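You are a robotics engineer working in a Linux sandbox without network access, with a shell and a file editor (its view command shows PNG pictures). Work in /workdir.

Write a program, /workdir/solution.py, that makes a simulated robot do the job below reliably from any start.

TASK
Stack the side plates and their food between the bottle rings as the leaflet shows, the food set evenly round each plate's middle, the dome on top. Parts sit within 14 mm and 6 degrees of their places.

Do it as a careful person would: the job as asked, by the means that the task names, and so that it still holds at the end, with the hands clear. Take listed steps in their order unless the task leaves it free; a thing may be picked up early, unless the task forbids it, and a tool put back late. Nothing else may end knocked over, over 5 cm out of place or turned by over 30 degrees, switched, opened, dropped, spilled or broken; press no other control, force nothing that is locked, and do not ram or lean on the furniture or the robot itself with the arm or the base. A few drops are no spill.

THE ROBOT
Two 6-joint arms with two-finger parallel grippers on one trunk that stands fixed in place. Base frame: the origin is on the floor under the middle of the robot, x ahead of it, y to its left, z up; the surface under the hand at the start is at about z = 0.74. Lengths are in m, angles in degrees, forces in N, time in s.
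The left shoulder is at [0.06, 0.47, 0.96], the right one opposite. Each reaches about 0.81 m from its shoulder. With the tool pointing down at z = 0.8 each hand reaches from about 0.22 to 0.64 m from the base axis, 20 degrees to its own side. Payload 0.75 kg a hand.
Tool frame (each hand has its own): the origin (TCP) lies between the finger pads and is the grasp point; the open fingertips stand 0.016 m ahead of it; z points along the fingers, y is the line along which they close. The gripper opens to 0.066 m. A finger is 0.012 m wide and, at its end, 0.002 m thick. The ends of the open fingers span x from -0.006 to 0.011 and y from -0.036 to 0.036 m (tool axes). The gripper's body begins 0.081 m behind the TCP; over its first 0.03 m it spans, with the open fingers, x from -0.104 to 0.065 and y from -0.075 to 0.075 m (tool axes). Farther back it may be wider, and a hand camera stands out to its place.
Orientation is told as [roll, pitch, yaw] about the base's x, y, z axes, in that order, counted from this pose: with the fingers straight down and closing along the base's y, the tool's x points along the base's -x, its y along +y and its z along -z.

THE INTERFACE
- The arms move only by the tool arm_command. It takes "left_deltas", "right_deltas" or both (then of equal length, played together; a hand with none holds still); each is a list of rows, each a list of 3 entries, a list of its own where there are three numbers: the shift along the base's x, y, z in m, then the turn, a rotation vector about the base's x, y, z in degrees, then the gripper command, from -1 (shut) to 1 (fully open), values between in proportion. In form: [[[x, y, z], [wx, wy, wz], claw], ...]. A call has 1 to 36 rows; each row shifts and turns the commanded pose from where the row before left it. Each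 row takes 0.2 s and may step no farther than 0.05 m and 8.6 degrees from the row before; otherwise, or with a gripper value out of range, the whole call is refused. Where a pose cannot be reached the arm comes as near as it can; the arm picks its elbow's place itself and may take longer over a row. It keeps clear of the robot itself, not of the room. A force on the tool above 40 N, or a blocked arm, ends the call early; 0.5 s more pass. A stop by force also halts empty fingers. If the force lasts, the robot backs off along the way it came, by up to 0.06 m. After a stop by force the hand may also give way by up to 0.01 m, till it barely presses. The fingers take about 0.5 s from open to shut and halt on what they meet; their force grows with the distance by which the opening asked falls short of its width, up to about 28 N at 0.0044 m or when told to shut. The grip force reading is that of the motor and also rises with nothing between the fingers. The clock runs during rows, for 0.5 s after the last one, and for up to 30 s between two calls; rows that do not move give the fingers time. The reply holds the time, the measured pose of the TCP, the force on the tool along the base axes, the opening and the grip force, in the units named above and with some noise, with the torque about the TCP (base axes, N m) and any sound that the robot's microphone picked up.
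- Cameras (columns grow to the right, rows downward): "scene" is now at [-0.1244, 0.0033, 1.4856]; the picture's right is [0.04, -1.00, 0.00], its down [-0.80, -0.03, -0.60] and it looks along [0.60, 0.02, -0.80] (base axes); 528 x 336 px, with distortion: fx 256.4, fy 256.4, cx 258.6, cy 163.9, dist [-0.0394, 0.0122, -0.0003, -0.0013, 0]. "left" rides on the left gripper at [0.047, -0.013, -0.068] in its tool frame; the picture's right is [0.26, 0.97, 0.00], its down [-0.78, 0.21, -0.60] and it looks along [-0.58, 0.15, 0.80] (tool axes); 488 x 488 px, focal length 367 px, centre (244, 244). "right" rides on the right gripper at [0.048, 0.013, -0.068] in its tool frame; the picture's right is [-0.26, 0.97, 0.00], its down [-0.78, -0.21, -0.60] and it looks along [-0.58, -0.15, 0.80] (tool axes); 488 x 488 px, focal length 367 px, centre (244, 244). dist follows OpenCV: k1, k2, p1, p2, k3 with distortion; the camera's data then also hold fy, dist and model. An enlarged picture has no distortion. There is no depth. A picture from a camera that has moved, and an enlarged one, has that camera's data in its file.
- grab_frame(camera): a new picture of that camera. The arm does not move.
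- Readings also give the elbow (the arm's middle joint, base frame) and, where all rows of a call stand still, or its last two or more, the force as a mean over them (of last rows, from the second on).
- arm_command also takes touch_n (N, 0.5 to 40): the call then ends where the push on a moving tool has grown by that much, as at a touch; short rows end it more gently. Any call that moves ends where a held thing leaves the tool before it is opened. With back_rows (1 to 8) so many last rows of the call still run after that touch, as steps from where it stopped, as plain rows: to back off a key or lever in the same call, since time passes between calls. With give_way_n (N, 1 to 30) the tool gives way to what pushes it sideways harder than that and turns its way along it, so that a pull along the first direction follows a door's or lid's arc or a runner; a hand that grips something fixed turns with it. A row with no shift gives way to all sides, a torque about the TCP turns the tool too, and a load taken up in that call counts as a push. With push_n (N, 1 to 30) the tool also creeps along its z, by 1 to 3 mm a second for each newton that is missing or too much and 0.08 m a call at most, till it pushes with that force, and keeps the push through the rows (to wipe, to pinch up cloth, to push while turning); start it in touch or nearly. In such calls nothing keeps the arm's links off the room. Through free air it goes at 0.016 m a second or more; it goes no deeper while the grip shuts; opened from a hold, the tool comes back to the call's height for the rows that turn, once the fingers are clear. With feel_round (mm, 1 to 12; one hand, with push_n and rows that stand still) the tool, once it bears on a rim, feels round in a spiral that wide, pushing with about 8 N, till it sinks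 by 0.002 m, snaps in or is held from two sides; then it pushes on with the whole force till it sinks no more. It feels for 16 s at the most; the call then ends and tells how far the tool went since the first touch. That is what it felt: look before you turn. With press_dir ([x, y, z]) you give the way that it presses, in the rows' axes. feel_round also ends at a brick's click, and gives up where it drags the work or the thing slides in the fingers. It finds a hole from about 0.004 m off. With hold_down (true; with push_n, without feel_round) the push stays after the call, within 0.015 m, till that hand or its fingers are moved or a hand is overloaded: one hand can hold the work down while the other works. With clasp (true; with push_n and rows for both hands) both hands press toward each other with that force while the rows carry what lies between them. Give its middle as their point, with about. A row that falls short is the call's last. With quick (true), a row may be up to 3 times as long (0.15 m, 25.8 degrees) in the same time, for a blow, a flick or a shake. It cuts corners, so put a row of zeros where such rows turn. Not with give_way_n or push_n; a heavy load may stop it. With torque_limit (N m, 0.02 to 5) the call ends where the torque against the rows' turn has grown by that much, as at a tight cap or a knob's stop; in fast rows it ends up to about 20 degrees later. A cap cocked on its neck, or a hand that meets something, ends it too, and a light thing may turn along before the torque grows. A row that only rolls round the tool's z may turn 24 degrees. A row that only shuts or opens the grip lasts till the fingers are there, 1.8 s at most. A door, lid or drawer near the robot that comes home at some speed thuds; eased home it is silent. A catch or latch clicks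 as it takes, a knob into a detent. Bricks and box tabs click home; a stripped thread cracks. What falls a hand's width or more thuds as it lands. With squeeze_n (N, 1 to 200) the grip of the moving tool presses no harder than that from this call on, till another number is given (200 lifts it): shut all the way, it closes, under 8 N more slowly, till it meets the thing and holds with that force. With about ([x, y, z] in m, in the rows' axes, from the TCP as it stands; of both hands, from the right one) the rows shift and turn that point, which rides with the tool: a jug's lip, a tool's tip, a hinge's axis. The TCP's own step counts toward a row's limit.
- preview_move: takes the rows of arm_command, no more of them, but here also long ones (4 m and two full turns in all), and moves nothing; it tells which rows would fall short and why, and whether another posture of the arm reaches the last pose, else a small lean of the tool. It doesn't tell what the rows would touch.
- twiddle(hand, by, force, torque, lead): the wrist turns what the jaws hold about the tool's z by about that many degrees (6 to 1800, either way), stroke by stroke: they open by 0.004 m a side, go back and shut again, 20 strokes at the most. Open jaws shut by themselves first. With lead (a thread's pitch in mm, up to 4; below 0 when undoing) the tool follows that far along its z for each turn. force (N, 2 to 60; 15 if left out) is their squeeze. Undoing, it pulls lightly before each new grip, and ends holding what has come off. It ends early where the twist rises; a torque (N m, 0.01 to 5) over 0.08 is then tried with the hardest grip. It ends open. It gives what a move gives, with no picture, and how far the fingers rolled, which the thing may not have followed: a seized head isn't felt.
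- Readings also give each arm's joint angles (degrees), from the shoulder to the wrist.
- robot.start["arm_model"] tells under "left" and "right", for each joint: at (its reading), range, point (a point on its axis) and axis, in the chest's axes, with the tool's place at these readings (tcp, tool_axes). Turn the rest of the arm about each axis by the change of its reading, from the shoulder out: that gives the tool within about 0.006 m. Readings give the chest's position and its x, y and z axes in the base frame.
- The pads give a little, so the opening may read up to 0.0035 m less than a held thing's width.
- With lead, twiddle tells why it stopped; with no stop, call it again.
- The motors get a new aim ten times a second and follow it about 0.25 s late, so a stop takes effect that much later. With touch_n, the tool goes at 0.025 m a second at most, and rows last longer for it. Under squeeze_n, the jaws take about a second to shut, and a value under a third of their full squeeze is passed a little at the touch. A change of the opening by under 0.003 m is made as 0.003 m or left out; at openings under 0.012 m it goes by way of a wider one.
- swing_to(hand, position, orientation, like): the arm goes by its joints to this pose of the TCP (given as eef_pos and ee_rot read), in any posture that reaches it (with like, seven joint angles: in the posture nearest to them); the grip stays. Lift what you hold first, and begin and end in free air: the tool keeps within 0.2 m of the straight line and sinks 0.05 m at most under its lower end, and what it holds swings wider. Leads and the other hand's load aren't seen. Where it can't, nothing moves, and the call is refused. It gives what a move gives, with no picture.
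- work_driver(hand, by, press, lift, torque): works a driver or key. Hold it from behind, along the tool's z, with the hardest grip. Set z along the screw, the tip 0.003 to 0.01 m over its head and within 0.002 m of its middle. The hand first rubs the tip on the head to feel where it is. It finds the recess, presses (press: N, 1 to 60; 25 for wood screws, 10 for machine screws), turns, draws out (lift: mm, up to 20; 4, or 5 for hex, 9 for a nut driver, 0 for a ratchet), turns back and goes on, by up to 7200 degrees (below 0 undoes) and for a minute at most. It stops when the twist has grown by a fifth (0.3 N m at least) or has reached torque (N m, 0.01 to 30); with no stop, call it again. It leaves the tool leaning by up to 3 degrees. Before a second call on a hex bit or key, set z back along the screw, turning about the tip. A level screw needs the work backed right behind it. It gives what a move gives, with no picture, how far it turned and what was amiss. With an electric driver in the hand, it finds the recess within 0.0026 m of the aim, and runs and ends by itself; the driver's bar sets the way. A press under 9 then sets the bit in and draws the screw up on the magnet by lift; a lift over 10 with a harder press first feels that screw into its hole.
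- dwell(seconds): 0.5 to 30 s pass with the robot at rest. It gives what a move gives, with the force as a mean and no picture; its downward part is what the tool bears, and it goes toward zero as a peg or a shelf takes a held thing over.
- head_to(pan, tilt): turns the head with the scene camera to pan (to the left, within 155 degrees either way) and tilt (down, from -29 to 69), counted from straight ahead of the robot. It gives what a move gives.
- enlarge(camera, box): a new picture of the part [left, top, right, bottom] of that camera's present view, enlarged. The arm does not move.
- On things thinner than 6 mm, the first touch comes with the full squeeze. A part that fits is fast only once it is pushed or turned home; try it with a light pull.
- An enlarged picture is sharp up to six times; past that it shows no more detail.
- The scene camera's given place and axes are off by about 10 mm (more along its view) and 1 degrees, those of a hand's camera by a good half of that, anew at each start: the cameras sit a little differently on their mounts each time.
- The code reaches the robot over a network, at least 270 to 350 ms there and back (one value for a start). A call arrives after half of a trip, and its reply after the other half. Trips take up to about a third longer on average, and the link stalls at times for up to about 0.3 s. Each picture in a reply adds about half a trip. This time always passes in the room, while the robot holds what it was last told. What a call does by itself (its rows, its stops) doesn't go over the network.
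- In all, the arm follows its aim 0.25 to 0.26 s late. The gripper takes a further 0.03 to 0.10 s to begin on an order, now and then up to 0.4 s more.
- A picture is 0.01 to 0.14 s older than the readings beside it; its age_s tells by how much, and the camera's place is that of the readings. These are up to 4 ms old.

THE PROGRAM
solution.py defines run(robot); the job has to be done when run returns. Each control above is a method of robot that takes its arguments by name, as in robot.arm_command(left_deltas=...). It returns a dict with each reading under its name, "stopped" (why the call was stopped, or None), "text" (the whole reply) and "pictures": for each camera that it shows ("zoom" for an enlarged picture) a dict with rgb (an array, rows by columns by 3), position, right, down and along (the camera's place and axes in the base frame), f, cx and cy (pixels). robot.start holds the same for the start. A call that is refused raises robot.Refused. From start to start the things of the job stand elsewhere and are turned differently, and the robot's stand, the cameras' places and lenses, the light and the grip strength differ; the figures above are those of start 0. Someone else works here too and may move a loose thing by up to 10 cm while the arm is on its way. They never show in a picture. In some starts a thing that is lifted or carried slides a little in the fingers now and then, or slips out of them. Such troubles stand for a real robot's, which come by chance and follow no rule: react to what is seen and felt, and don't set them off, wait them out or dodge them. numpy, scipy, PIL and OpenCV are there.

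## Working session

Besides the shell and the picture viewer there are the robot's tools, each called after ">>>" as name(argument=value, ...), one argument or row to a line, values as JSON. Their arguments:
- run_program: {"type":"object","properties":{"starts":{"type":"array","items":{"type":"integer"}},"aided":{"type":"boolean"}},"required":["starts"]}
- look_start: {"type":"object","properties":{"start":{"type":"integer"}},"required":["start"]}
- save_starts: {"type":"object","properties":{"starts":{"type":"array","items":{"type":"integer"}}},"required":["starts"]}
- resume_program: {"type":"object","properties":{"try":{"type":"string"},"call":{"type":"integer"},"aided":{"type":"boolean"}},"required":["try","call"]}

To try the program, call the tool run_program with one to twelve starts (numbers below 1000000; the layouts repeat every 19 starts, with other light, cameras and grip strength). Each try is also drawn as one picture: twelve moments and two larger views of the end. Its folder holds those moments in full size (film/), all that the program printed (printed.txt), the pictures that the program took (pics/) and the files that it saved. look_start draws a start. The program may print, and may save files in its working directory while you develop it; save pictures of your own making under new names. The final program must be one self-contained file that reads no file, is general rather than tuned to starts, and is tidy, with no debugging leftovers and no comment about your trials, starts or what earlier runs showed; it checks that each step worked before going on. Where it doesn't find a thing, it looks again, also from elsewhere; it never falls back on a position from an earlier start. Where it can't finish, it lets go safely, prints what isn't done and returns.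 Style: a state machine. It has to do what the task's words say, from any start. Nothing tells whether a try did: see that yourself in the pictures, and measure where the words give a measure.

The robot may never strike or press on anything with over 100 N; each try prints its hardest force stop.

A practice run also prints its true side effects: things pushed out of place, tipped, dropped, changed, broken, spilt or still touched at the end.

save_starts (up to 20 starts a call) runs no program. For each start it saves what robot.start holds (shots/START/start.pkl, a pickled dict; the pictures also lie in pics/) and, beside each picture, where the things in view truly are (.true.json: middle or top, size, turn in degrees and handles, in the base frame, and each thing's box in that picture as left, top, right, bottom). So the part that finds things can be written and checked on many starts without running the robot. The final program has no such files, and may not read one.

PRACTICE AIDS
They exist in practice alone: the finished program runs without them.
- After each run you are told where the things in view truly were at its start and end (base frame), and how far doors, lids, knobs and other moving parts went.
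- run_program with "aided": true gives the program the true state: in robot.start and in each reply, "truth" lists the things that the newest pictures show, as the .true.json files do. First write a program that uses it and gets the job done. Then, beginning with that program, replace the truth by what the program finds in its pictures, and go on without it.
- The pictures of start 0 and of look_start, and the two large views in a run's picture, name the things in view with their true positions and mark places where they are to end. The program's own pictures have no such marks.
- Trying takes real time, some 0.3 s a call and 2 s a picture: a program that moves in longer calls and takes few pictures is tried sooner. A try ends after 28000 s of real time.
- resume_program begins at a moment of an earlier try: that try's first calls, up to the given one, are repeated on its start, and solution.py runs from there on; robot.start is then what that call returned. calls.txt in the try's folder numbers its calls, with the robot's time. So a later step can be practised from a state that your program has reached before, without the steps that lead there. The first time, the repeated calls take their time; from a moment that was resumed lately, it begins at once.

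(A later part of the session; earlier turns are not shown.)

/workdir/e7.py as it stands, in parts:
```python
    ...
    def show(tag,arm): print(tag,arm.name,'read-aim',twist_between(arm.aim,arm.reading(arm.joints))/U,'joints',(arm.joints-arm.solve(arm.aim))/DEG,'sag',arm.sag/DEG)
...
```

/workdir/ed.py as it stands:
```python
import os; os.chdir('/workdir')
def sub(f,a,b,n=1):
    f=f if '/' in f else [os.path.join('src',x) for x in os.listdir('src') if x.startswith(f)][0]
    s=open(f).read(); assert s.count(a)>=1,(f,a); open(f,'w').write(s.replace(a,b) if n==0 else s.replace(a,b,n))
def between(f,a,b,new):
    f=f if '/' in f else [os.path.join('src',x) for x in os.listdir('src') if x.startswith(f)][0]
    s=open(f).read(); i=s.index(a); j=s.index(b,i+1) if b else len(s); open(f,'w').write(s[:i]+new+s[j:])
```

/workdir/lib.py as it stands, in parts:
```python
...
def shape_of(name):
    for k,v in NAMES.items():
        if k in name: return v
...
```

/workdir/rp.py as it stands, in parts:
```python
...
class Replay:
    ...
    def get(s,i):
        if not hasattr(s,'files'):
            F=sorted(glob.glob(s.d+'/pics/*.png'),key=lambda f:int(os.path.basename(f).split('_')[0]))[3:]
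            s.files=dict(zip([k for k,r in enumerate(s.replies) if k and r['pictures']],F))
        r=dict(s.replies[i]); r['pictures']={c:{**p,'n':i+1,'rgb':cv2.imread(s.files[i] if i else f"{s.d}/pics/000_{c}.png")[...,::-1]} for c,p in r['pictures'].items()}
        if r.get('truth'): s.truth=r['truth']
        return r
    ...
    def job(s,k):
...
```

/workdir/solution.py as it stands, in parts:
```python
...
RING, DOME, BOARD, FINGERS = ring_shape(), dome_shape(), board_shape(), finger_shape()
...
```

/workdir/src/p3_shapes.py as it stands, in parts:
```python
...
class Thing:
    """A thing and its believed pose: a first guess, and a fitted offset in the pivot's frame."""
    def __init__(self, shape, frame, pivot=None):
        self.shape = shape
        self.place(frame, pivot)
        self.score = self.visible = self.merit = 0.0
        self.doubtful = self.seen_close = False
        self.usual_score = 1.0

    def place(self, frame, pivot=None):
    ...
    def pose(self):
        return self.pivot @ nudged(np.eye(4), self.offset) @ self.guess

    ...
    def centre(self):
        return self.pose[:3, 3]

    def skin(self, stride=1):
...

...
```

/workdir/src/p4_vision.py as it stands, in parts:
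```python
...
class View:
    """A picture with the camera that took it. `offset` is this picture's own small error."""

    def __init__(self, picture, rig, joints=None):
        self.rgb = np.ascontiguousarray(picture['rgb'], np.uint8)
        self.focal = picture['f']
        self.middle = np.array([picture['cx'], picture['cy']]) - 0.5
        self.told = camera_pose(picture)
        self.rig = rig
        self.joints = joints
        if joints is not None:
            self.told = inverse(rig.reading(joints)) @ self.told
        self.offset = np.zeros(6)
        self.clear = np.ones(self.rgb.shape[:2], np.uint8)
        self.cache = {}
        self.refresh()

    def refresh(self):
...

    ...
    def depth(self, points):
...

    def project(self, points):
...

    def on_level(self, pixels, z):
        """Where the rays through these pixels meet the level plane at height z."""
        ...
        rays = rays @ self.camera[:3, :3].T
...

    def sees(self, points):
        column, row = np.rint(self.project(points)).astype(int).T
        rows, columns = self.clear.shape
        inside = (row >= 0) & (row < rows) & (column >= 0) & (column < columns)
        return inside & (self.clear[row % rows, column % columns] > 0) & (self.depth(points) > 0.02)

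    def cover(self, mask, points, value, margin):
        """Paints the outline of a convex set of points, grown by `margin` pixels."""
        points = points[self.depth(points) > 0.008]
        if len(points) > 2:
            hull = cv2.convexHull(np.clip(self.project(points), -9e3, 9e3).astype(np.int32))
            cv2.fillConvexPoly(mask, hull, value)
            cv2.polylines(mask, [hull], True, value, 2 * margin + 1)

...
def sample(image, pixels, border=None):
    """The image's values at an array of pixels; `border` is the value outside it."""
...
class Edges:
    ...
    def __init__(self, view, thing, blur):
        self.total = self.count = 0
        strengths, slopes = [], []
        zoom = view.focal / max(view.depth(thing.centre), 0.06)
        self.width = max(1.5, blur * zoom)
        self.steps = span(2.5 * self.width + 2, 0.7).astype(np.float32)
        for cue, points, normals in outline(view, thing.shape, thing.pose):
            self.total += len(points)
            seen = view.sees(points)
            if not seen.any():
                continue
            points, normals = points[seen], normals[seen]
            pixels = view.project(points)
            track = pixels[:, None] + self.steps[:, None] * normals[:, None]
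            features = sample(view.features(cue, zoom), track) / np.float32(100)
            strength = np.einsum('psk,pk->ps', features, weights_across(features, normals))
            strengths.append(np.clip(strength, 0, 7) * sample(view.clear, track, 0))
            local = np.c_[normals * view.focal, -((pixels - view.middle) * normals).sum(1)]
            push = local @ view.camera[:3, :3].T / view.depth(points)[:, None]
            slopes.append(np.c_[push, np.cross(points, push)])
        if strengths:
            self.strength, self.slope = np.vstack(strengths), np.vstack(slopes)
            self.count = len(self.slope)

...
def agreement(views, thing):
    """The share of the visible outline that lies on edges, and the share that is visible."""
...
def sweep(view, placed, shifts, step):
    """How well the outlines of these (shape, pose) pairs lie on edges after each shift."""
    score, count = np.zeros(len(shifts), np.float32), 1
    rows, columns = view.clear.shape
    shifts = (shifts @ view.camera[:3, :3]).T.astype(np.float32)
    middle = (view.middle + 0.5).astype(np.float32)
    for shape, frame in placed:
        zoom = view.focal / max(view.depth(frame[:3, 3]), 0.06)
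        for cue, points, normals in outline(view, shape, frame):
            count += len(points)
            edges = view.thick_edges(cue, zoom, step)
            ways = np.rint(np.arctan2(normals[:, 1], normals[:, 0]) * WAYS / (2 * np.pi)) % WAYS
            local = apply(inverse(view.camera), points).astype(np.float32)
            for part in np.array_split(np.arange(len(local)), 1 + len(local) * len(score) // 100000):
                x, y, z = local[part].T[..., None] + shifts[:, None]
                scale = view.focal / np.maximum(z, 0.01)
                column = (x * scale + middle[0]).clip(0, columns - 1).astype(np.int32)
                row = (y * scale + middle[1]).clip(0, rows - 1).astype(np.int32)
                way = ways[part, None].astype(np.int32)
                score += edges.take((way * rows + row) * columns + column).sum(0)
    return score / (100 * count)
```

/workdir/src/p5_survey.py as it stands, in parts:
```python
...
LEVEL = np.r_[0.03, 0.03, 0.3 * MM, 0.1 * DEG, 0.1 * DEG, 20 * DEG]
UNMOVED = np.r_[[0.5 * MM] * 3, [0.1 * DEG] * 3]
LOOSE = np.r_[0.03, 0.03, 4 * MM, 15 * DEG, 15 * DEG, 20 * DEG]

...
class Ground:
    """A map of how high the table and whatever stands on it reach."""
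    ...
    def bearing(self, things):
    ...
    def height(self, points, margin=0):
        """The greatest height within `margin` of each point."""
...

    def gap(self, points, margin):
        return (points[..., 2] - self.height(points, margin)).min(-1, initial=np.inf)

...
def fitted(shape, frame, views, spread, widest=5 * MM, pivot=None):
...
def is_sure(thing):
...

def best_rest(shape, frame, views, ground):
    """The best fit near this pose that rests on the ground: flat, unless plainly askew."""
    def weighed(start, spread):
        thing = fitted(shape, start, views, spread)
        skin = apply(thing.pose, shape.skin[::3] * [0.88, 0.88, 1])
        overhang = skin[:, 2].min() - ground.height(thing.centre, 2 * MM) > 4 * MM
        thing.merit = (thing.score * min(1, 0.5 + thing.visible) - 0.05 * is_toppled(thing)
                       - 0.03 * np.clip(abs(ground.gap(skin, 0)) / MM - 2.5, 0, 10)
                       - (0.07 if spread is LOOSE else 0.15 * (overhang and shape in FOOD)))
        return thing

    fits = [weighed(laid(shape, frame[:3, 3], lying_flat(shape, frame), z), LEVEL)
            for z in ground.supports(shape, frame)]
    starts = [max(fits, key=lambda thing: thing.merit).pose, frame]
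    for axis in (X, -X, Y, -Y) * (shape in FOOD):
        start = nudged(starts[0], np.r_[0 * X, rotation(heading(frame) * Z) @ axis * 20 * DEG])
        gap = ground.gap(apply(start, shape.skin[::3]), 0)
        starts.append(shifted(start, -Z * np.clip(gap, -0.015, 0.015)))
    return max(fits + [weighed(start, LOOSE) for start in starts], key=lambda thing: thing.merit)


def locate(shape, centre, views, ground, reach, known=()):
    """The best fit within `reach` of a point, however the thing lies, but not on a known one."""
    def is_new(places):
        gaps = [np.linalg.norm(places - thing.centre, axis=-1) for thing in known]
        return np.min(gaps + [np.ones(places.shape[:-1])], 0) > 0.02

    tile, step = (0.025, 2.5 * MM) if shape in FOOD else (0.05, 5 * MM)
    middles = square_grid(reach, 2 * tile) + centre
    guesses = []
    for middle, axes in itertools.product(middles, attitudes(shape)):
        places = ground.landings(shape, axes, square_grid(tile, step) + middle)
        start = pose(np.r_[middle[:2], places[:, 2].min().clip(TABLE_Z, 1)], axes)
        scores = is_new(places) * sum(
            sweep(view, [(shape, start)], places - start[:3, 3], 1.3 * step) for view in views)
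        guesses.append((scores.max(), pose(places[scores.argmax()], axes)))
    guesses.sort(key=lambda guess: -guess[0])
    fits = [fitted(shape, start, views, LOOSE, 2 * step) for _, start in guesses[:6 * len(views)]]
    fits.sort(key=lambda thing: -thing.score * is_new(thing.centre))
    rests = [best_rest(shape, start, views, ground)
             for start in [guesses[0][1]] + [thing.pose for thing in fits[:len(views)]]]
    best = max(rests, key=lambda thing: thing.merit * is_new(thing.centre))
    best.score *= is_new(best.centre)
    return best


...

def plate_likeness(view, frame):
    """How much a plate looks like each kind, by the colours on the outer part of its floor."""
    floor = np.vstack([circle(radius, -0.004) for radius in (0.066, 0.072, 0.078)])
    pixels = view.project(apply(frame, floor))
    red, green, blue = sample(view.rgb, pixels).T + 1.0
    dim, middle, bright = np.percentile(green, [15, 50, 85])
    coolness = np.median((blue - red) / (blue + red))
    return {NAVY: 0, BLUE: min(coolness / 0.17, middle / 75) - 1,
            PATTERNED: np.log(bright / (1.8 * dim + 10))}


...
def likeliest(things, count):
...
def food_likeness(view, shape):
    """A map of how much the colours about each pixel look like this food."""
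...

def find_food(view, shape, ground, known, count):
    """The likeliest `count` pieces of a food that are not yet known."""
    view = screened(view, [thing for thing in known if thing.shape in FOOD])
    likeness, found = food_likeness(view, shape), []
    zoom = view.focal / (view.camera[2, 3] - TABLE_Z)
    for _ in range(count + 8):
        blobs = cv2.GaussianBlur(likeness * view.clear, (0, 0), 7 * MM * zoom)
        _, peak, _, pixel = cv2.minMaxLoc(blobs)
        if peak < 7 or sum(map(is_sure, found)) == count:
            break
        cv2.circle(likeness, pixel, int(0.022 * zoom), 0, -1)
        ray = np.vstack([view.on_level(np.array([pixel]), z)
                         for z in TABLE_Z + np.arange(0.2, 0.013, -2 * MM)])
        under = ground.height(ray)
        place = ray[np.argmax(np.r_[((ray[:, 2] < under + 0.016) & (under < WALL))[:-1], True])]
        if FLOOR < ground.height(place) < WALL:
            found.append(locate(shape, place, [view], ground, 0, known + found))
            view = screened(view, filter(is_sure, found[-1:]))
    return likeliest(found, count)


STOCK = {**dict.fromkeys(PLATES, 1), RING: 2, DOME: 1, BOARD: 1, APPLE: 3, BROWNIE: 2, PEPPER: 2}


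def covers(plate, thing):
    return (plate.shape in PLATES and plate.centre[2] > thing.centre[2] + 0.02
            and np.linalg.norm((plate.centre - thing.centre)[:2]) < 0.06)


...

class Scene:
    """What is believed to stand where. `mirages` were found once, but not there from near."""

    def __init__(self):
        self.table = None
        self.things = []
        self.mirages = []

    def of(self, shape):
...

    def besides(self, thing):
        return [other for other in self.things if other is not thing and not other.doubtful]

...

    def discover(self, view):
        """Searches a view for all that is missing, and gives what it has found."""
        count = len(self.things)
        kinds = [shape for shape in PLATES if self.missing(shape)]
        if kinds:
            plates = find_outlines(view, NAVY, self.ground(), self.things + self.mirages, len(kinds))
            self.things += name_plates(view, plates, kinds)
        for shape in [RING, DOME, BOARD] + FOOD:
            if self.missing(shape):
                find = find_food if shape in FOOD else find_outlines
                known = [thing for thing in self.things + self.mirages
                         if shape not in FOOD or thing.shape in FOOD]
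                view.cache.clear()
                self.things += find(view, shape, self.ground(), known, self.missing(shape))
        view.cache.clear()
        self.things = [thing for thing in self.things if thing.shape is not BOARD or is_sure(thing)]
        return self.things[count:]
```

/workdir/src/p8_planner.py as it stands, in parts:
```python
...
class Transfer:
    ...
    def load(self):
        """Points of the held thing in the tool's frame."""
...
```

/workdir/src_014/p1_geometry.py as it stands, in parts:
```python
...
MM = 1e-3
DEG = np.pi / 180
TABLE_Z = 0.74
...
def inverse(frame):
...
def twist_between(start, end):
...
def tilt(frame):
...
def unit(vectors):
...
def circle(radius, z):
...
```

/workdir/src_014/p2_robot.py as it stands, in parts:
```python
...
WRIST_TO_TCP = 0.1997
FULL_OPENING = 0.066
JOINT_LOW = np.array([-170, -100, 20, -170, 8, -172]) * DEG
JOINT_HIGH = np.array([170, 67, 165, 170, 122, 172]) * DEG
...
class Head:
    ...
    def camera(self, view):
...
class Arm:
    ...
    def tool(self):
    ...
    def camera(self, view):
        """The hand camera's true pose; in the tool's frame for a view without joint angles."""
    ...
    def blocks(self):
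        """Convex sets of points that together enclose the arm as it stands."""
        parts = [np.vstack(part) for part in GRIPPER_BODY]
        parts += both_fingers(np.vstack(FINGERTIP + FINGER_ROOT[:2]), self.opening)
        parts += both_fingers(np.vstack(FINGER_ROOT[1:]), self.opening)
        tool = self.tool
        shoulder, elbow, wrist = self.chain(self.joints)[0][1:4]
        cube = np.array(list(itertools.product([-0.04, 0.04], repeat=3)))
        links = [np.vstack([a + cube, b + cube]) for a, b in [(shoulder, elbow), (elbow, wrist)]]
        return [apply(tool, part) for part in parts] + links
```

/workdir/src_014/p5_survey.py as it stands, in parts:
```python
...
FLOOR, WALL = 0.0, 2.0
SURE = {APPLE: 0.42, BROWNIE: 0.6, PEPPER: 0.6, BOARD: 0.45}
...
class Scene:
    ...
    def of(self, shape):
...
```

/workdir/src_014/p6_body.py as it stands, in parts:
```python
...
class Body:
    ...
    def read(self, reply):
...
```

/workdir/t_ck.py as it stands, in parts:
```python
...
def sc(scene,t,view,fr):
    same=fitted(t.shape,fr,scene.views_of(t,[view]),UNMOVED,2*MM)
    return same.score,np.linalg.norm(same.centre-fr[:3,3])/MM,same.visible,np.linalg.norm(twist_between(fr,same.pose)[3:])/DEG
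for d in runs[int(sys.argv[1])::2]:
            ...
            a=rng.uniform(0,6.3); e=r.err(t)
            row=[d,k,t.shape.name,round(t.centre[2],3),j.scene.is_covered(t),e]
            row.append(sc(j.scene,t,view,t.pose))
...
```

```bash
cd /workdir; cat > t_h2.py <<'EOF'
from rp import *
d,k=sys.argv[1],int(sys.argv[2]); r=Replay(d)
h0=r.snaps[k]['move']['hold']
for kk in range(k,k+4):
    n=r.snaps[kk]; tw=twist_between(inverse(h0),inverse(n['move']['hold'])); print(kk,n['state'],n['call'],(tw[:3]/MM).round(1),(tw[3:]/DEG).round(1))
j=r.job(k); a=j.move.arm
for i in range(r.snaps[k]['call']-1,r.snaps[k+3]['call']):
    q=r.replies[i]
    if 'left_width' in q: j.body.read(q)
    P=a.tool@inverse(h0); s=''
    if q.get('truth'):
        c=[u for u in q['truth'] if shape_of(u['name']) is j.move.thing.shape]
        if c: u=min(c,key=lambda u:np.linalg.norm(u['centre']-P[:3,3])); s=str((a.tool[:3,:3].T@(u['centre']-P[:3,3])/MM).round(0))+' true tilt %s'%u['tilt']
    print(i,q['call'],'nominal tilt %.0f'%(tilt(P)/DEG),'open %.1f'%(a.opening/MM),s)
EOF
python3 t_h2.py 014_start11 52; python3 t_slide.py '012_*' '014_*' | cut -c1-330
```

```text
52 lift 253 [0. 0. 0.] [0. 0. 0.]
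53 carry 256 [-11.6  -1.4  -3.8] [ 0.9 -0.  -1.7]
54 set_down 264 [-23.3  -1.2  -5.2] [  1.2 -16.6  -1.5]
55 check 272 [-23.3  -1.2  -5.2] [  1.2 -16.6  -1.5]
252 arm_command nominal tilt 0 open 3.8 [-7.  2. -4.] true tilt 2
253 arm_command nominal tilt 1 open 3.8 [-8.  2. -3.] true tilt 1
254 grab_frame nominal tilt 1 open 3.8 [-8.  2. -3.] true tilt 1
255 enlarge nominal tilt 1 open 3.8 [-8.  2. -4.] true tilt 1
256 arm_command nominal tilt 1 open 4.0 [-6.  2. -4.] true tilt 1
257 arm_command nominal tilt 2 open 4.0 [-4. -1. -2.] true tilt 1
258 arm_command nominal tilt 1 open 4.0 [-4. -1. -2.] true tilt 0
259 grab_frame nominal tilt 1 open 4.0 [-4. -2. -2.] true tilt 0
260 enlarge nominal tilt 1 open 4.0 [-4. -2. -2.] true tilt 0
261 arm_command nominal tilt 14 open 4.0 [-5.  1. -1.] true tilt 15
262 grab_frame nominal tilt 14 open 4.0 [-5.  1. -1.] true tilt 15
263 enlarge nominal tilt 14 open 4.0 [-5.  1. -1.] true tilt 15
264 arm_command nominal tilt 14 open 4.0 [-5.  1. -2.] true tilt 15
265 arm_command nominal tilt 14 open 3.8 [-4. -0. -5.] true tilt 12
266 arm_command nominal tilt 14 open 4.0 [-5.  0. -5.] true tilt 9
267 arm_command nominal tilt 15 open 4.0 [-8. -0. -4.] true tilt 6
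268 arm_command nominal tilt 15 open 3.8 [-8.  0. -4.] true tilt 5
269 arm_command nominal tilt 14 open 3.8 [-10.   0.  -5.] true tilt 3
270 arm_command nominal tilt 15 open 16.0 [-10.  -1.  -3.] true tilt 0
271 arm_command nominal tilt 15 open 15.8 [-12.  -3.  46.] true tilt 0
runs/012_start0

runs/012_start1
5 navy [ 0 18 -5 -4 7] [-9 17 -2 0 5] [ 2 12 0 -2 5] [ 3 -4 3 -3 5] [ 3 -4 3 0 5]
13 appl [ -3 -14  2 -11 26] [ -2 -14  3 -11 26] [12 0 2 -2 26] [ 3 11 2 7 26] [ 3 10 1 6 26]
21 appl [ 7 16 0 0 26] [ 6 15 1 0 26] [13 9 1 1 26] [15 2 -1 0 26] [15 2 -2 1 26]
29 appl [ 3 16 1 -1 26] [ 3 15 1 -2 26] [-8 10 2 -1 26] [-7 11 1 -2 26]
37 bott [ 2 16 -2 -1 2] [ 2 15 -2 -2 2] [ 2 13 3 -1 2] [ 2 12 -1 1 2] [ 2 12 0 1 2]
45 pale [ 7 -15 -2 -1  5] [ 8 -15 -2  0  5] [ 5 -12 -6  0  5] [ 5 -12 -6  0  5] [ 5 -13 -6  1  5] [ 4 -13 -6  1  5]
53 pale [-11 11 -6 -3  5] [-14 10 -5  1  4] [-4 14 -4 1 4] [ 5 4 -3 -1 4] [ 5 5 -2 2 4] [ 6 5 -3 2 4] [ 6 3 -2 2 4]
69 brow [13 -4 -3 -2 38] [12 -3 -4 -1 38] [ 9 1 3 1 38] [ 9 2 3 2 38]
93 patt [16 12 -5 -2 8] [11 11 -2 1 5] [ 9 4 -2 -1 5] [ 9 4 -2 1 5]
101 pepp [-14  1 -1  5 27] [-13  0 -2  5 27] [-1 9 2 6 27] [-1 9 1 7 27] [-2 9 1 8 27]
109 pepp [15 -1 1 5 27] [14 -2 0 5 27] [ 7 7 3 4 27] [ 0 8 2 5 27] [-1 8 2 6 27]
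runs/012_start2
5 navy [-6 5 -4 -1 4] [-8 5 -4 1 4] [-3 8 -4 -1 4] [ 3 5 -3 -1 4] [ 3 5 -2 1 4]
13 appl [-5 5 -1 0 26] [-4 5 -1 0 26] [ 7 4 1 -1 26] [ 3 -6 0 -2 26] [ 3 -6 0 1 26]
21 appl [-5 8 -3 0 27] [-5 7 -3 0 27] [ 4 7 0 0 27] [ 4 7 0 0 27]
29 appl [-3 6 -1 0 26] [-2 6 -1 0 26] [-52 -30 51 -2  0]
54 bott [-3 7 0 0 2] [-1 7 5 0 2] [ 9 6 4 -1 2] [ 9 -3 4 1 2] [10 -3 4 0 2]
70 pale [-5 0 -5 0 4] [-5 0 -5 0 4] [-1 5 -5 0 4] [ 6 5 -5 -1 4] [ 6 6 -5 -1 4] [ 5 6 -5 -1 4]
78 brow [ 5 6 0 1 28] [ 6 4 0 0 28] [ 6 -2 8 1 28] [ 6 -3 8 1 28]
94 bott [ 2 5 -2 0 2] [ 1 4 -2 -1 2] [ 2 -6 -1 0 2] [ 3 -6 -1 0 2] [ 2 -5 -1 0 2]
102 bott [-5 -3 -3 0 2] [-5 -3 -3 0 2] [-7 2 0 -1 2] [-5 5 0 0 2] [-6 6 0 0 2] [-6 6 1 0 2]
118 pepp [ -1  4  1 -10 28] [ -1  3  1 -10 28] [-3 3 5 15 28] [-2 3 5 13 28]
126 pepp [-5 5 -7 52 24] [-4 4 -7 52 24] [ 4 4 -5 51 24] [ 5 -3 -4 50 24] [ 5 -3 -4 52 24]
runs/012_start4
5 navy [ 0 0 -3 -1 5] [ 1 -1 -4 -1 5] [-40 32 50 -1  0]
runs/012_start9
5 navy [ 2 2 0 -1 5] [1 4 5 4 6] [ 0 5 10 6 6] [-3 7 11 5 7] [-3 8 11 7 7] [-3 7 10 3 7]
17 navy [7 0 0 0 4] [6 5 9 7 5] [ 7 5 10 6 5]
73 pale [-4 -4 4 -1 5] [-7 3 15 7 6] [-6 9 21 8 7] [-6 11 23 9 7]
81 pale [ 3 1 -1 -1 4] [3 3 3 4 5] [ 1 7 12 7 6] [ 0 6 12 8 6]
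121 patt [-3 -1 1 0 4] [-4 3 9 6 5] [-5 7 14 7 6] [-6 7 14 10 6]
runs/014_start0
21 appl [ 1 0 -1 0 27] [ 1 0 -1 -1 27] [ 0 0 2 1 25] [-11 38 68  0  0]
runs/014_start10

runs/014_start11
29 appl [-2 -2 -2 0 27] [-3 -2 -2 0 27] [ 18 -28 31  0  9]
44 bott [-1 -2 0 0 2] [ 0 -2 -1 0 2] [ 0 -5 4 0 2] [-2 -6 4 -1 2] [-2 -6 5 0 2]
84 bott [-3 -7 3 -1 2] [-2 -7 3 0 2] [-6 1 2 0 2]
108 pepp [ 1 2 -1 5 27] [ 1 2 -1 4 27] [ 3 -2 -1 3 27] [-3 -6 -1 3 27] [-3 -6 -2 4 27]
116 pepp [ 4 -3 1 4 27] [ 4 -3 2 5 27] [ 3 5 2 4 27] [ 3 5 2 4 27] [ 4 5 1 5 27]
runs/014_start3
109 pepp [ 1  0 -1 -10 28] [ 0  1  0 -10 28] [-1 1 -1 15 28] [ 0 2 -1 15 28]
runs/014_start5
13 appl [-1 -4 -2 0 27] [-1 -4 -2 -1 27] [ 4 -5 -1 -1 27] [ 5 5 -2 -1 27] [ 6 5 -1 1 27]
37 bott [-4 0 0 0 2] [-4 -1 0 0 2] [ 5 -3 0 0 2]
85 bott [-4 2 1 0 2] [-4 1 1 0 2] [-1 -5 0 1 2] [ 6 -3 3 0 2] [ 6 -3 2 0 2]
93 bott [-2 -5 0 0 2] [-3 -5 0 0 2] [-5 -9 7 0 2] [ -5 -10  8  1  2]
125 pepp [ 4 -1 -1 5 27] [ 5 0 -1 5 27] [-1 -8 0 9 27] [-1 -8 0 9 27]
133 pepp [ 4 -1 -2 4 27] [ 4 -1 -3 3 27] [ 2 7 -3 3 27] [ 2 7 -2 4 27] [ 3 8 -3 4 27]
runs/014_start7
5 navy [ 6 4 -5 0 4] [ 5 3 -6 0 4] [ 9 -1 -3 -1 4] [ 6 -8 1 -1 4] [ 6 -7 0 0 4] [ 7 -5 1 1 4] [ 7 -5 2 0 4] [ 6 -6 -1 1 4]
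37 appl [ 7 4 -2 -1 27] [ 8 4 -1 0 27] [ 7 -7 -3 1 27] [-7 -4 -3 1 27] [-6 -5 -3 1 27]
53 appl [-9 -2 -4 0 26] [-9 -2 -4 0 26] [ -4 -12  0  0 26] [ -4 -11 -1  0 26]
61 bott [ 5 4 -3 0 2] [ 5 4 -2 0 2] [ 8 8 -3 0 2] [ 6 13 -2 0 2] [ 5 13 -2 0 2]
85 brow [ 2 -5 -2 0 28] [ 2 -5 -2 0 28] [-6 -8 -2 0 28] [-6 -9 -1 0 28]
93 brow [ 3 4 -1 0 39] [ 3 3 -1 0 39] [ 9 -4 -1 -1 39]
145 pepp [ 5 -3 -2 5 27] [ 5 -3 -2 5 27] [-5 -8 -1 5 27] [-5 -9 -1 5 27]
153 pepp [ 4 -4 -3 5 27] [ 4 -5 -3 5 27] [-4 -9 -3 6 27] [-4 -9 -2 6 27]
```

```bash
cd /workdir; python3 sv.py 014_start11:52,53 014_start7:137,138 012_start9:73,74
```

```text
52 lift pale blue plate [-1.2  4.5  0.9  0.   1.   1. ] [array([0.61, 0.05]), array([0.92, 0.58])]
53 carry pale blue plate [18.   7.1 -0.3  0.   0.5 15. ] [array([0.33, 0.06]), array([0.47, 0.15])]
137 lift patterned plate [ -7.4 -15.6   1.6   0.   17.5   1. ] [array([0.65, 0.06]), array([0.25, 0.01])]
138 carry patterned plate [-16.9   3.6  -5.2   0.    0.7  16. ] [array([0.15, 0.05]), array([0.16, 0.35])]
73 lift pale blue plate [-12.8  -4.8   2.    0.    7.3   8. ] [array([0.56, 0.07]), array([0.55, 0.94])]
74 carry pale blue plate [-12.8  -9.2   9.6   0.    1.2  16. ] [array([0.3 , 0.08]), array([0.4 , 0.85])]
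```

View /workdir/v/o.png

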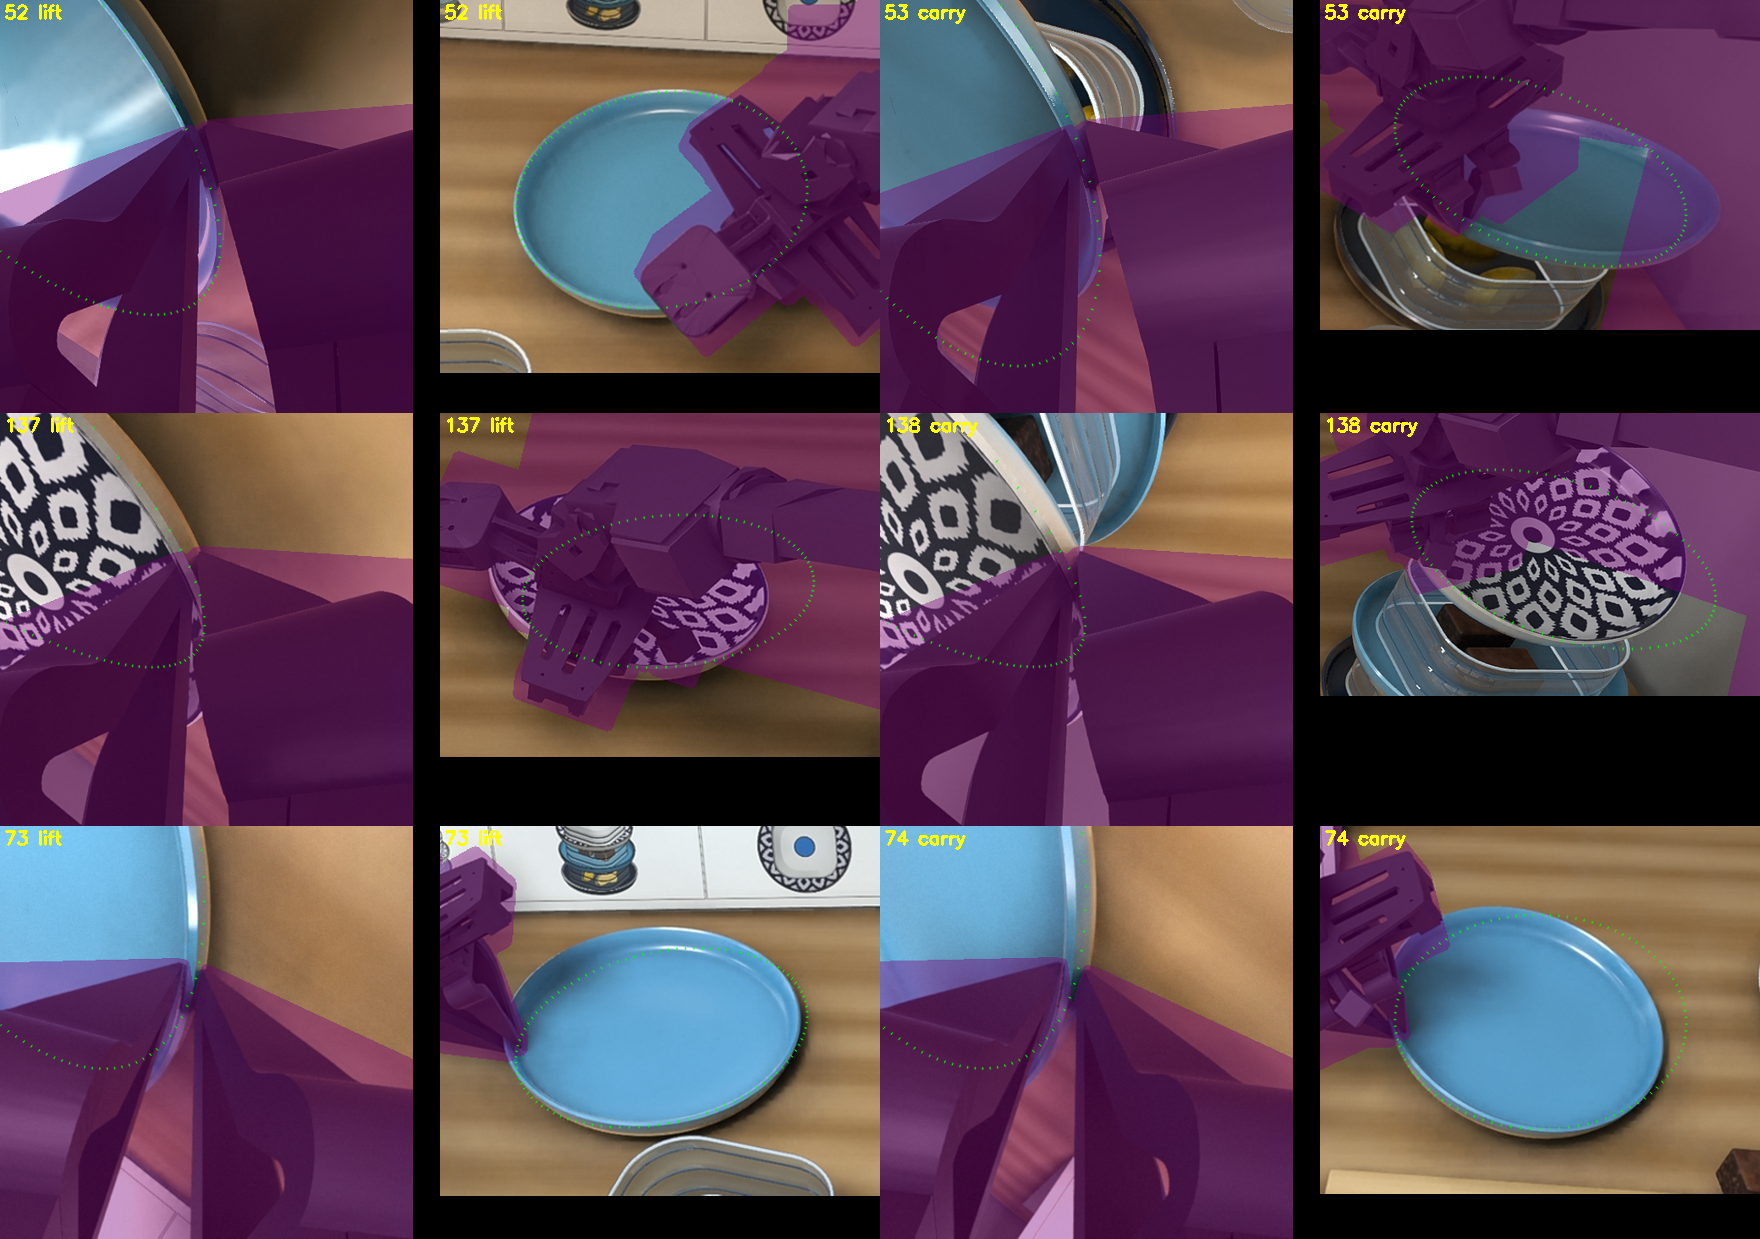

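```bash
cd /workdir; cat > /tmp/e1.py <<'EOF'
import sys; sys.path.insert(0,'/workdir')
from ed import *
# --- p2: tighter links
sub('p2','''        cube = np.array(list(itertools.product([-0.04, 0.04], repeat=3)))
        links = [np.vstack([a + cube, b + cube]) for a, b in [(shoulder, elbow), (elbow, wrist)]]
''','''        ball = LINK_RADIUS * unit(np.array(list(itertools.product((-1, 0, 1), repeat=3))))
        links = [np.vstack([a + ball, b + ball]) for a, b in [(shoulder, elbow), (elbow, wrist)]]
''')
sub('p2','FULL_OPENING = 0.066\n','LINK_RADIUS = 0.042\nFULL_OPENING = 0.066\n')
# --- p3
sub('p3','''        self.usual_score = 1.0
''','''        self.usual_misfit = 0.0
''')
# --- p4: screen
sub('p4','''    """A picture with the camera that took it. `offset` is this picture's own small error."""
''','''    """A picture with the camera that took it. `offset` is this picture's own small error.

    `clear` marks the pixels that are free of the arms; `screen` tells for each pixel below
    what height other things hide a point.
    """
''')
sub('p4','''        self.cache = {}
        self.refresh()
''','''        self.screen = np.zeros(self.rgb.shape[:2], np.float32)
        self.cache = {}
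        self.refresh()
''')
between('p4','    def sees(self, points):','    def cover(','''    def cells(self, points):
        """The rows and columns in which points show, and which of the points do."""
        column, row = np.rint(self.project(points)).astype(int).T
        rows, columns = self.clear.shape
        inside = (row >= 0) & (row < rows) & (column >= 0) & (column < columns)
        return (row % rows, column % columns), inside & (self.depth(points) > 0.02)

    def sees(self, points):
        cells, inside = self.cells(points)
        return inside & (self.clear[cells] > 0) & (self.screen[cells] < points[:, 2])

    def behind(self, points, zoom):
        """The view as screened by the surfaces on which these points lie."""
        points = points[self.cells(points)[1]]
        points = points[points[:, 2].argsort()]
        screen = np.zeros_like(self.screen)
        screen[self.cells(points)[0]] = points[:, 2] - 6 * MM
        view = copy.copy(self)
        view.screen = cv2.dilate(screen, np.ones((3 + 2 * round(1.5 * MM * zoom),) * 2, np.uint8))
        return view

    def zoom_at(self, point):
        """Pixels to the metre at this point."""
        return self.focal / max(self.depth(point), 0.06)

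''')
sub('p4','zoom = view.focal / max(view.depth(thing.centre), 0.06)','zoom = view.zoom_at(thing.centre)')
sub('p4','zoom = view.focal / max(view.depth(frame[:3, 3]), 0.06)','zoom = view.zoom_at(frame[:3, 3])')
sub('p4','''            strengths.append(np.clip(strength, 0, 7) * sample(view.clear, track, 0))
''','''            shown = sample(view.clear, track, 0) * (sample(view.screen, track) < points[:, 2:])
            strengths.append(np.clip(strength, 0, 7) * shown)
''')
# --- p5
sub('p5','''UNMOVED = np.r_[[0.5 * MM] * 3, [0.1 * DEG] * 3]
''','''NUDGED = np.r_[3 * MM, 3 * MM, 0.5 * MM, 0.1 * DEG, 0.1 * DEG, 3 * DEG]
''')
sub('p5','''    def gap(self, points, margin):''','''    def blanketed(self):
        """The ground with room left for any of the things to stand anywhere."""
        return Ground(np.maximum(self.grown[0], np.float32(TABLE_Z + 2 * DOME.rest)))

    def gap(self, points, margin):''')
between('p5','def locate(','    tile, step =','''def is_apart(places, things):
    gaps = [np.linalg.norm(places - thing.centre, axis=-1) for thing in things]
    return np.min(gaps + [np.ones(places.shape[:-1])], 0) > 0.018


def locate(shape, centre, views, ground, reach, known):
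    """The best fit within `reach` of a point, however the thing lies, but not on a known one."""
''')
sub('p5','scores = is_new(places) * sum(','scores = is_apart(places, known) * sum(')
sub('p5','-thing.score * is_new(thing.centre))','-thing.score * is_apart(thing.centre, known))')
between('p5','    best = max(rests, key','def plate_likeness','''    return best_apart(rests, known)


def best_apart(fits, known):
    """The best of these fits; one that coincides with a known thing counts for nothing."""
    for fit in fits:
        if not is_apart(fit.centre, known):
            fit.score = fit.merit = 0.0
    return max(fits, key=lambda fit: fit.merit)


def screened(view, things, subject):
    """The view as these things screen the subject. Food does not show through clear walls."""
    skins = [thing.skin()[(thing.shape.skin[:, 2] > thing.shape.opaque) | (subject.shape in FOOD)]
             for thing in things]
    return view.behind(np.vstack(skins + [np.zeros((0, 3))]), view.zoom_at(subject.centre))


''')
between('p5','def find_food(','STOCK =','''def find_food(view, shape, ground, known, count):
    """The likeliest `count` pieces of a food that are not yet known."""
    likeness, found = food_likeness(view, shape) * view.clear, []
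    zoom = view.focal / (view.camera[2, 3] - TABLE_Z)
    for _ in range(count + 8):
        pieces = known + [thing for thing in found if is_sure(thing)]
        for thing in pieces:
            view.cover(likeness, thing.skin(5), 0, 2)
        _, peak, _, pixel = cv2.minMaxLoc(cv2.GaussianBlur(likeness, (0, 0), 7 * MM * zoom))
        if peak < 7 or len(pieces) == len(known) + count:
            break
        cv2.circle(likeness, pixel, int(0.022 * zoom), 0, -1)
        ray = np.vstack([view.on_level(np.array([pixel]), z)
                         for z in TABLE_Z + np.arange(0.2, 0.013, -2 * MM)])
        under = ground.height(ray)
        place = ray[np.argmax(np.r_[((ray[:, 2] < under + 0.016) & (under < WALL))[:-1], True])]
        if FLOOR < ground.height(place) < WALL:
            views = [screened(view, pieces, Thing(shape, pose(place)))]
            found.append(locate(shape, place, views, ground, 0, known + found))
    return likeliest(found, count)


''')
between('p5','def covers(','class Scene:','''def bears(plate, thing):
    return (plate.shape in PLATES and thing.skin(3)[:, 2].min() > plate.centre[2] - 8 * MM
            and np.linalg.norm((plate.centre - thing.centre)[:2]) < plate.shape.radius)


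''')
between('p5','    def besides(self, thing):','    def discover(','''    def besides(self, *things):
        return [other for other in self.things if other not in things]

    def doubtful(self):
        return [thing for thing in self.things if thing.doubtful]

    def ground(self, *without):
        return self.table.bearing(self.besides(*without))

    def under(self, thing):
        return self.table.bearing([other for other in self.besides(thing) if other.shape is BOARD
                                   or other.centre[2] < thing.centre[2] - 4 * MM])

    def views_of(self, thing, views):
        return [screened(view, self.besides(thing), thing) for view in views]

    def shows(self, thing, views):
        """The share of the thing's outline that the best of these views would show."""
        return agreement(self.views_of(thing, views), thing)[1]

    def measure(self, thing, views, reach=None):
        """Fits a thing anew in close views: where it is believed to be, else within `reach`."""
        views, ground = self.views_of(thing, views), self.under(thing)
        alike = [other for other in self.besides(thing) if not other.doubtful
                 and (other.shape is thing.shape or {other.shape, thing.shape} <= {*PLATES})]
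        fits = [best_rest(thing.shape, thing.pose, views, ground)]
        if reach and best_apart(fits, alike).merit < 0.8:
            fits.append(locate(thing.shape, thing.centre, views, ground, reach, alike))
        fit = best_apart(fits, alike)
        thing.score, thing.seen_close, thing.doubtful = fit.score, is_sure(fit), not is_sure(fit)
        if is_sure(fit):
            thing.usual_misfit *= displacement(thing, fit) < 5 * MM
            thing.place(fit.pose)
        return is_sure(fit)

    def check(self, view):
        """Casts doubt on each thing that no longer shows where it is believed to be."""
        for thing in self.besides(*self.of(BOARD)):
            fit = fitted(thing.shape, thing.pose, self.views_of(thing, [view]), NUDGED, 4 * MM)
            misfit = max(displacement(thing, fit) / (6 * MM),
                         (1 - fit.score) / (1 - 0.8 * SURE[thing.shape]))
            if fit.visible > (0.5 if thing.shape in FOOD else 0.2):
                if misfit > max(1, thing.usual_misfit + 0.3):
                    thing.doubtful, thing.usual_misfit = True, misfit

''')
sub('p5','''def best_rest(shape''','''def displacement(thing, other):
    """How far apart the rims of two fits of a thing lie."""
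    twist = twist_between(thing.pose, other.pose)
    spin = np.linalg.norm(twist[3:] * [1, 1, thing.shape.symmetry > 0])
    return np.hypot(np.linalg.norm(twist[:3]), spin * thing.shape.radius)


def best_rest(shape''')
EOF
python3 /tmp/e1.py
sed -i 's/same=fitted(t.shape,fr,scene.views_of(t,\[view\]),UNMOVED,2\*MM)/same=fitted(t.shape,fr,VV,NUDGED,4*MM)/; s/return same.score,np.linalg.norm(same.centre-fr\[:3,3\])\/MM/return same.score,displacement(Thing(t.shape,fr),same)\/MM/; s/j.scene.is_covered(t),e\]/False,e]; VV=j.scene.views_of(t,[view])/' t_ck.py
time (python3 t_ck.py 0 > v/a0.txt 2>&1 &  python3 t_ck.py 1 > v/a1.txt 2>&1; wait); cat v/a0.txt v/a1.txt
cat > t_ck2.py <<'EOF'
import pickle,numpy as np,collections
np.set_printoptions(precision=2,suppress=True,linewidth=200)
R=pickle.load(open('v/ck0.pkl','rb'))+pickle.load(open('v/ck1.pkl','rb'))
G=collections.defaultdict(list)
for r in R: G[(r[2][:5],float(round(r[3]/.03)*.03))].append(r)
for k in sorted(G):
    food=k[0] in('apple','brown','peppe')
    A=np.array([r[6:] for r in G[k]]); v=A[:,0,2]>(.5 if food else .2)
    if v.sum()==0: print(k,len(A),'hidden'); continue
    M=np.maximum(A[:,:,1]/6,(1-A[:,:,0])/(1-.8*(.6 if food else .55)))
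    print(k[0],'%.2f'%k[1],len(v),v.sum(),'flag same/6/10/20mm/6/12deg',(M[v]>1).mean(0),'same',np.percentile(M[v,0],[50,90]))
    for r,m,vv in zip(G[k],M,v):
        if vv and m[0]>1 and not (r[0]=='014_start7' and r[1]>140): print('      ',r[0][4:],r[1],None if r[5] is None else r[5].round().astype(int),np.array(r[6]))
EOF
python3 t_ck2.py
```

```text
apple 0.75 228 83 flag same/6/10/20mm/6/12deg [0.01 0.29 1.   1.   0.01 0.06] same [0.5  0.69]
       start2 42 [ 27 -98  -2 -20   0   0] [0.01 0.49 1.   0.03]
bottl 0.78 125 125 flag same/6/10/20mm/6/12deg [0.04 0.13 1.   0.9  1.   1.  ] same [0.14 0.27]
       start11 56 [ 2 -4  0 -4  1  0] [0.91 7.71 0.24 3.76]
       start11 72 [-1 -2  0 -7  1  0] [ 0.92 11.25  0.27  6.5 ]
       start11 88 [-1 -2  0 -7  1  0] [ 0.92 11.23  0.27  6.48]
       start11 104 [-1 -2  1 -7  1  0] [ 0.92 11.21  0.27  6.48]
       start11 120 [-1 -3  2 -7  1  0] [ 0.92 11.24  0.26  6.46]
bottl 0.84 26 26 flag same/6/10/20mm/6/12deg [0.04 0.38 0.88 0.88 0.88 0.92] same [0.45 0.67]
       start2 138 [ 4 -6  2  0  0  0] [ 0.49 12.25  0.72  8.67]
brown 0.75 78 78 flag same/6/10/20mm/6/12deg [0.   0.08 1.   1.   0.   0.  ] same [0.35 0.45]
brown 0.78 1 1 flag same/6/10/20mm/6/12deg [1. 1. 1. 1. 1. 1.] same [1.41 1.41]
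       start10 96 [211 168 -60  36  41   0] [0.43 8.46 1.   3.82]
brown 0.84 73 24 flag same/6/10/20mm/6/12deg [0.  0.5 1.  1.  0.  0. ] same [0.26 0.51]
dome 0.78 70 70 flag same/6/10/20mm/6/12deg [0.03 0.09 1.   1.   1.   1.  ] same [0.29 0.35]
dome 0.93 5 5 flag same/6/10/20mm/6/12deg [0.2 0.8 1.  1.  1.  1. ] same [0.38 0.82]
navy  0.75 76 76 flag same/6/10/20mm/6/12deg [0.   0.34 1.   1.   0.   0.  ] same [0.34 0.53]
pale  0.75 32 32 flag same/6/10/20mm/6/12deg [0.   0.06 1.   1.   0.   0.  ] same [0.09 0.1 ]
pale  0.81 44 44 flag same/6/10/20mm/6/12deg [0.   0.5  0.95 1.   0.   0.  ] same [0.3  0.69]
patte 0.75 56 56 flag same/6/10/20mm/6/12deg [0.   0.18 1.   1.   0.   0.  ] same [0.28 0.44]
patte 0.81 2 2 flag same/6/10/20mm/6/12deg [0.  0.5 1.  1.  0.  0. ] same [0.67 0.68]
patte 0.87 16 16 flag same/6/10/20mm/6/12deg [0.19 0.5  1.   1.   0.19 0.19] same [0.65 1.46]
patte 0.90 2 2 flag same/6/10/20mm/6/12deg [0.  0.5 1.  1.  0.  0. ] same [0.82 0.92]
peppe 0.75 120 120 flag same/6/10/20mm/6/12deg [0.   0.02 1.   1.   0.   0.  ] same [0.24 0.35]
peppe 0.78 5 5 flag same/6/10/20mm/6/12deg [0.  0.6 1.  1.  0.  0. ] same [0.53 0.53]
peppe 0.90 25 15 flag same/6/10/20mm/6/12deg [0.2  0.47 1.   1.   0.2  0.2 ] same [0.35 1.42]
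real	1m33.637s
user	2m28.181s
sys	0m2.501s
```

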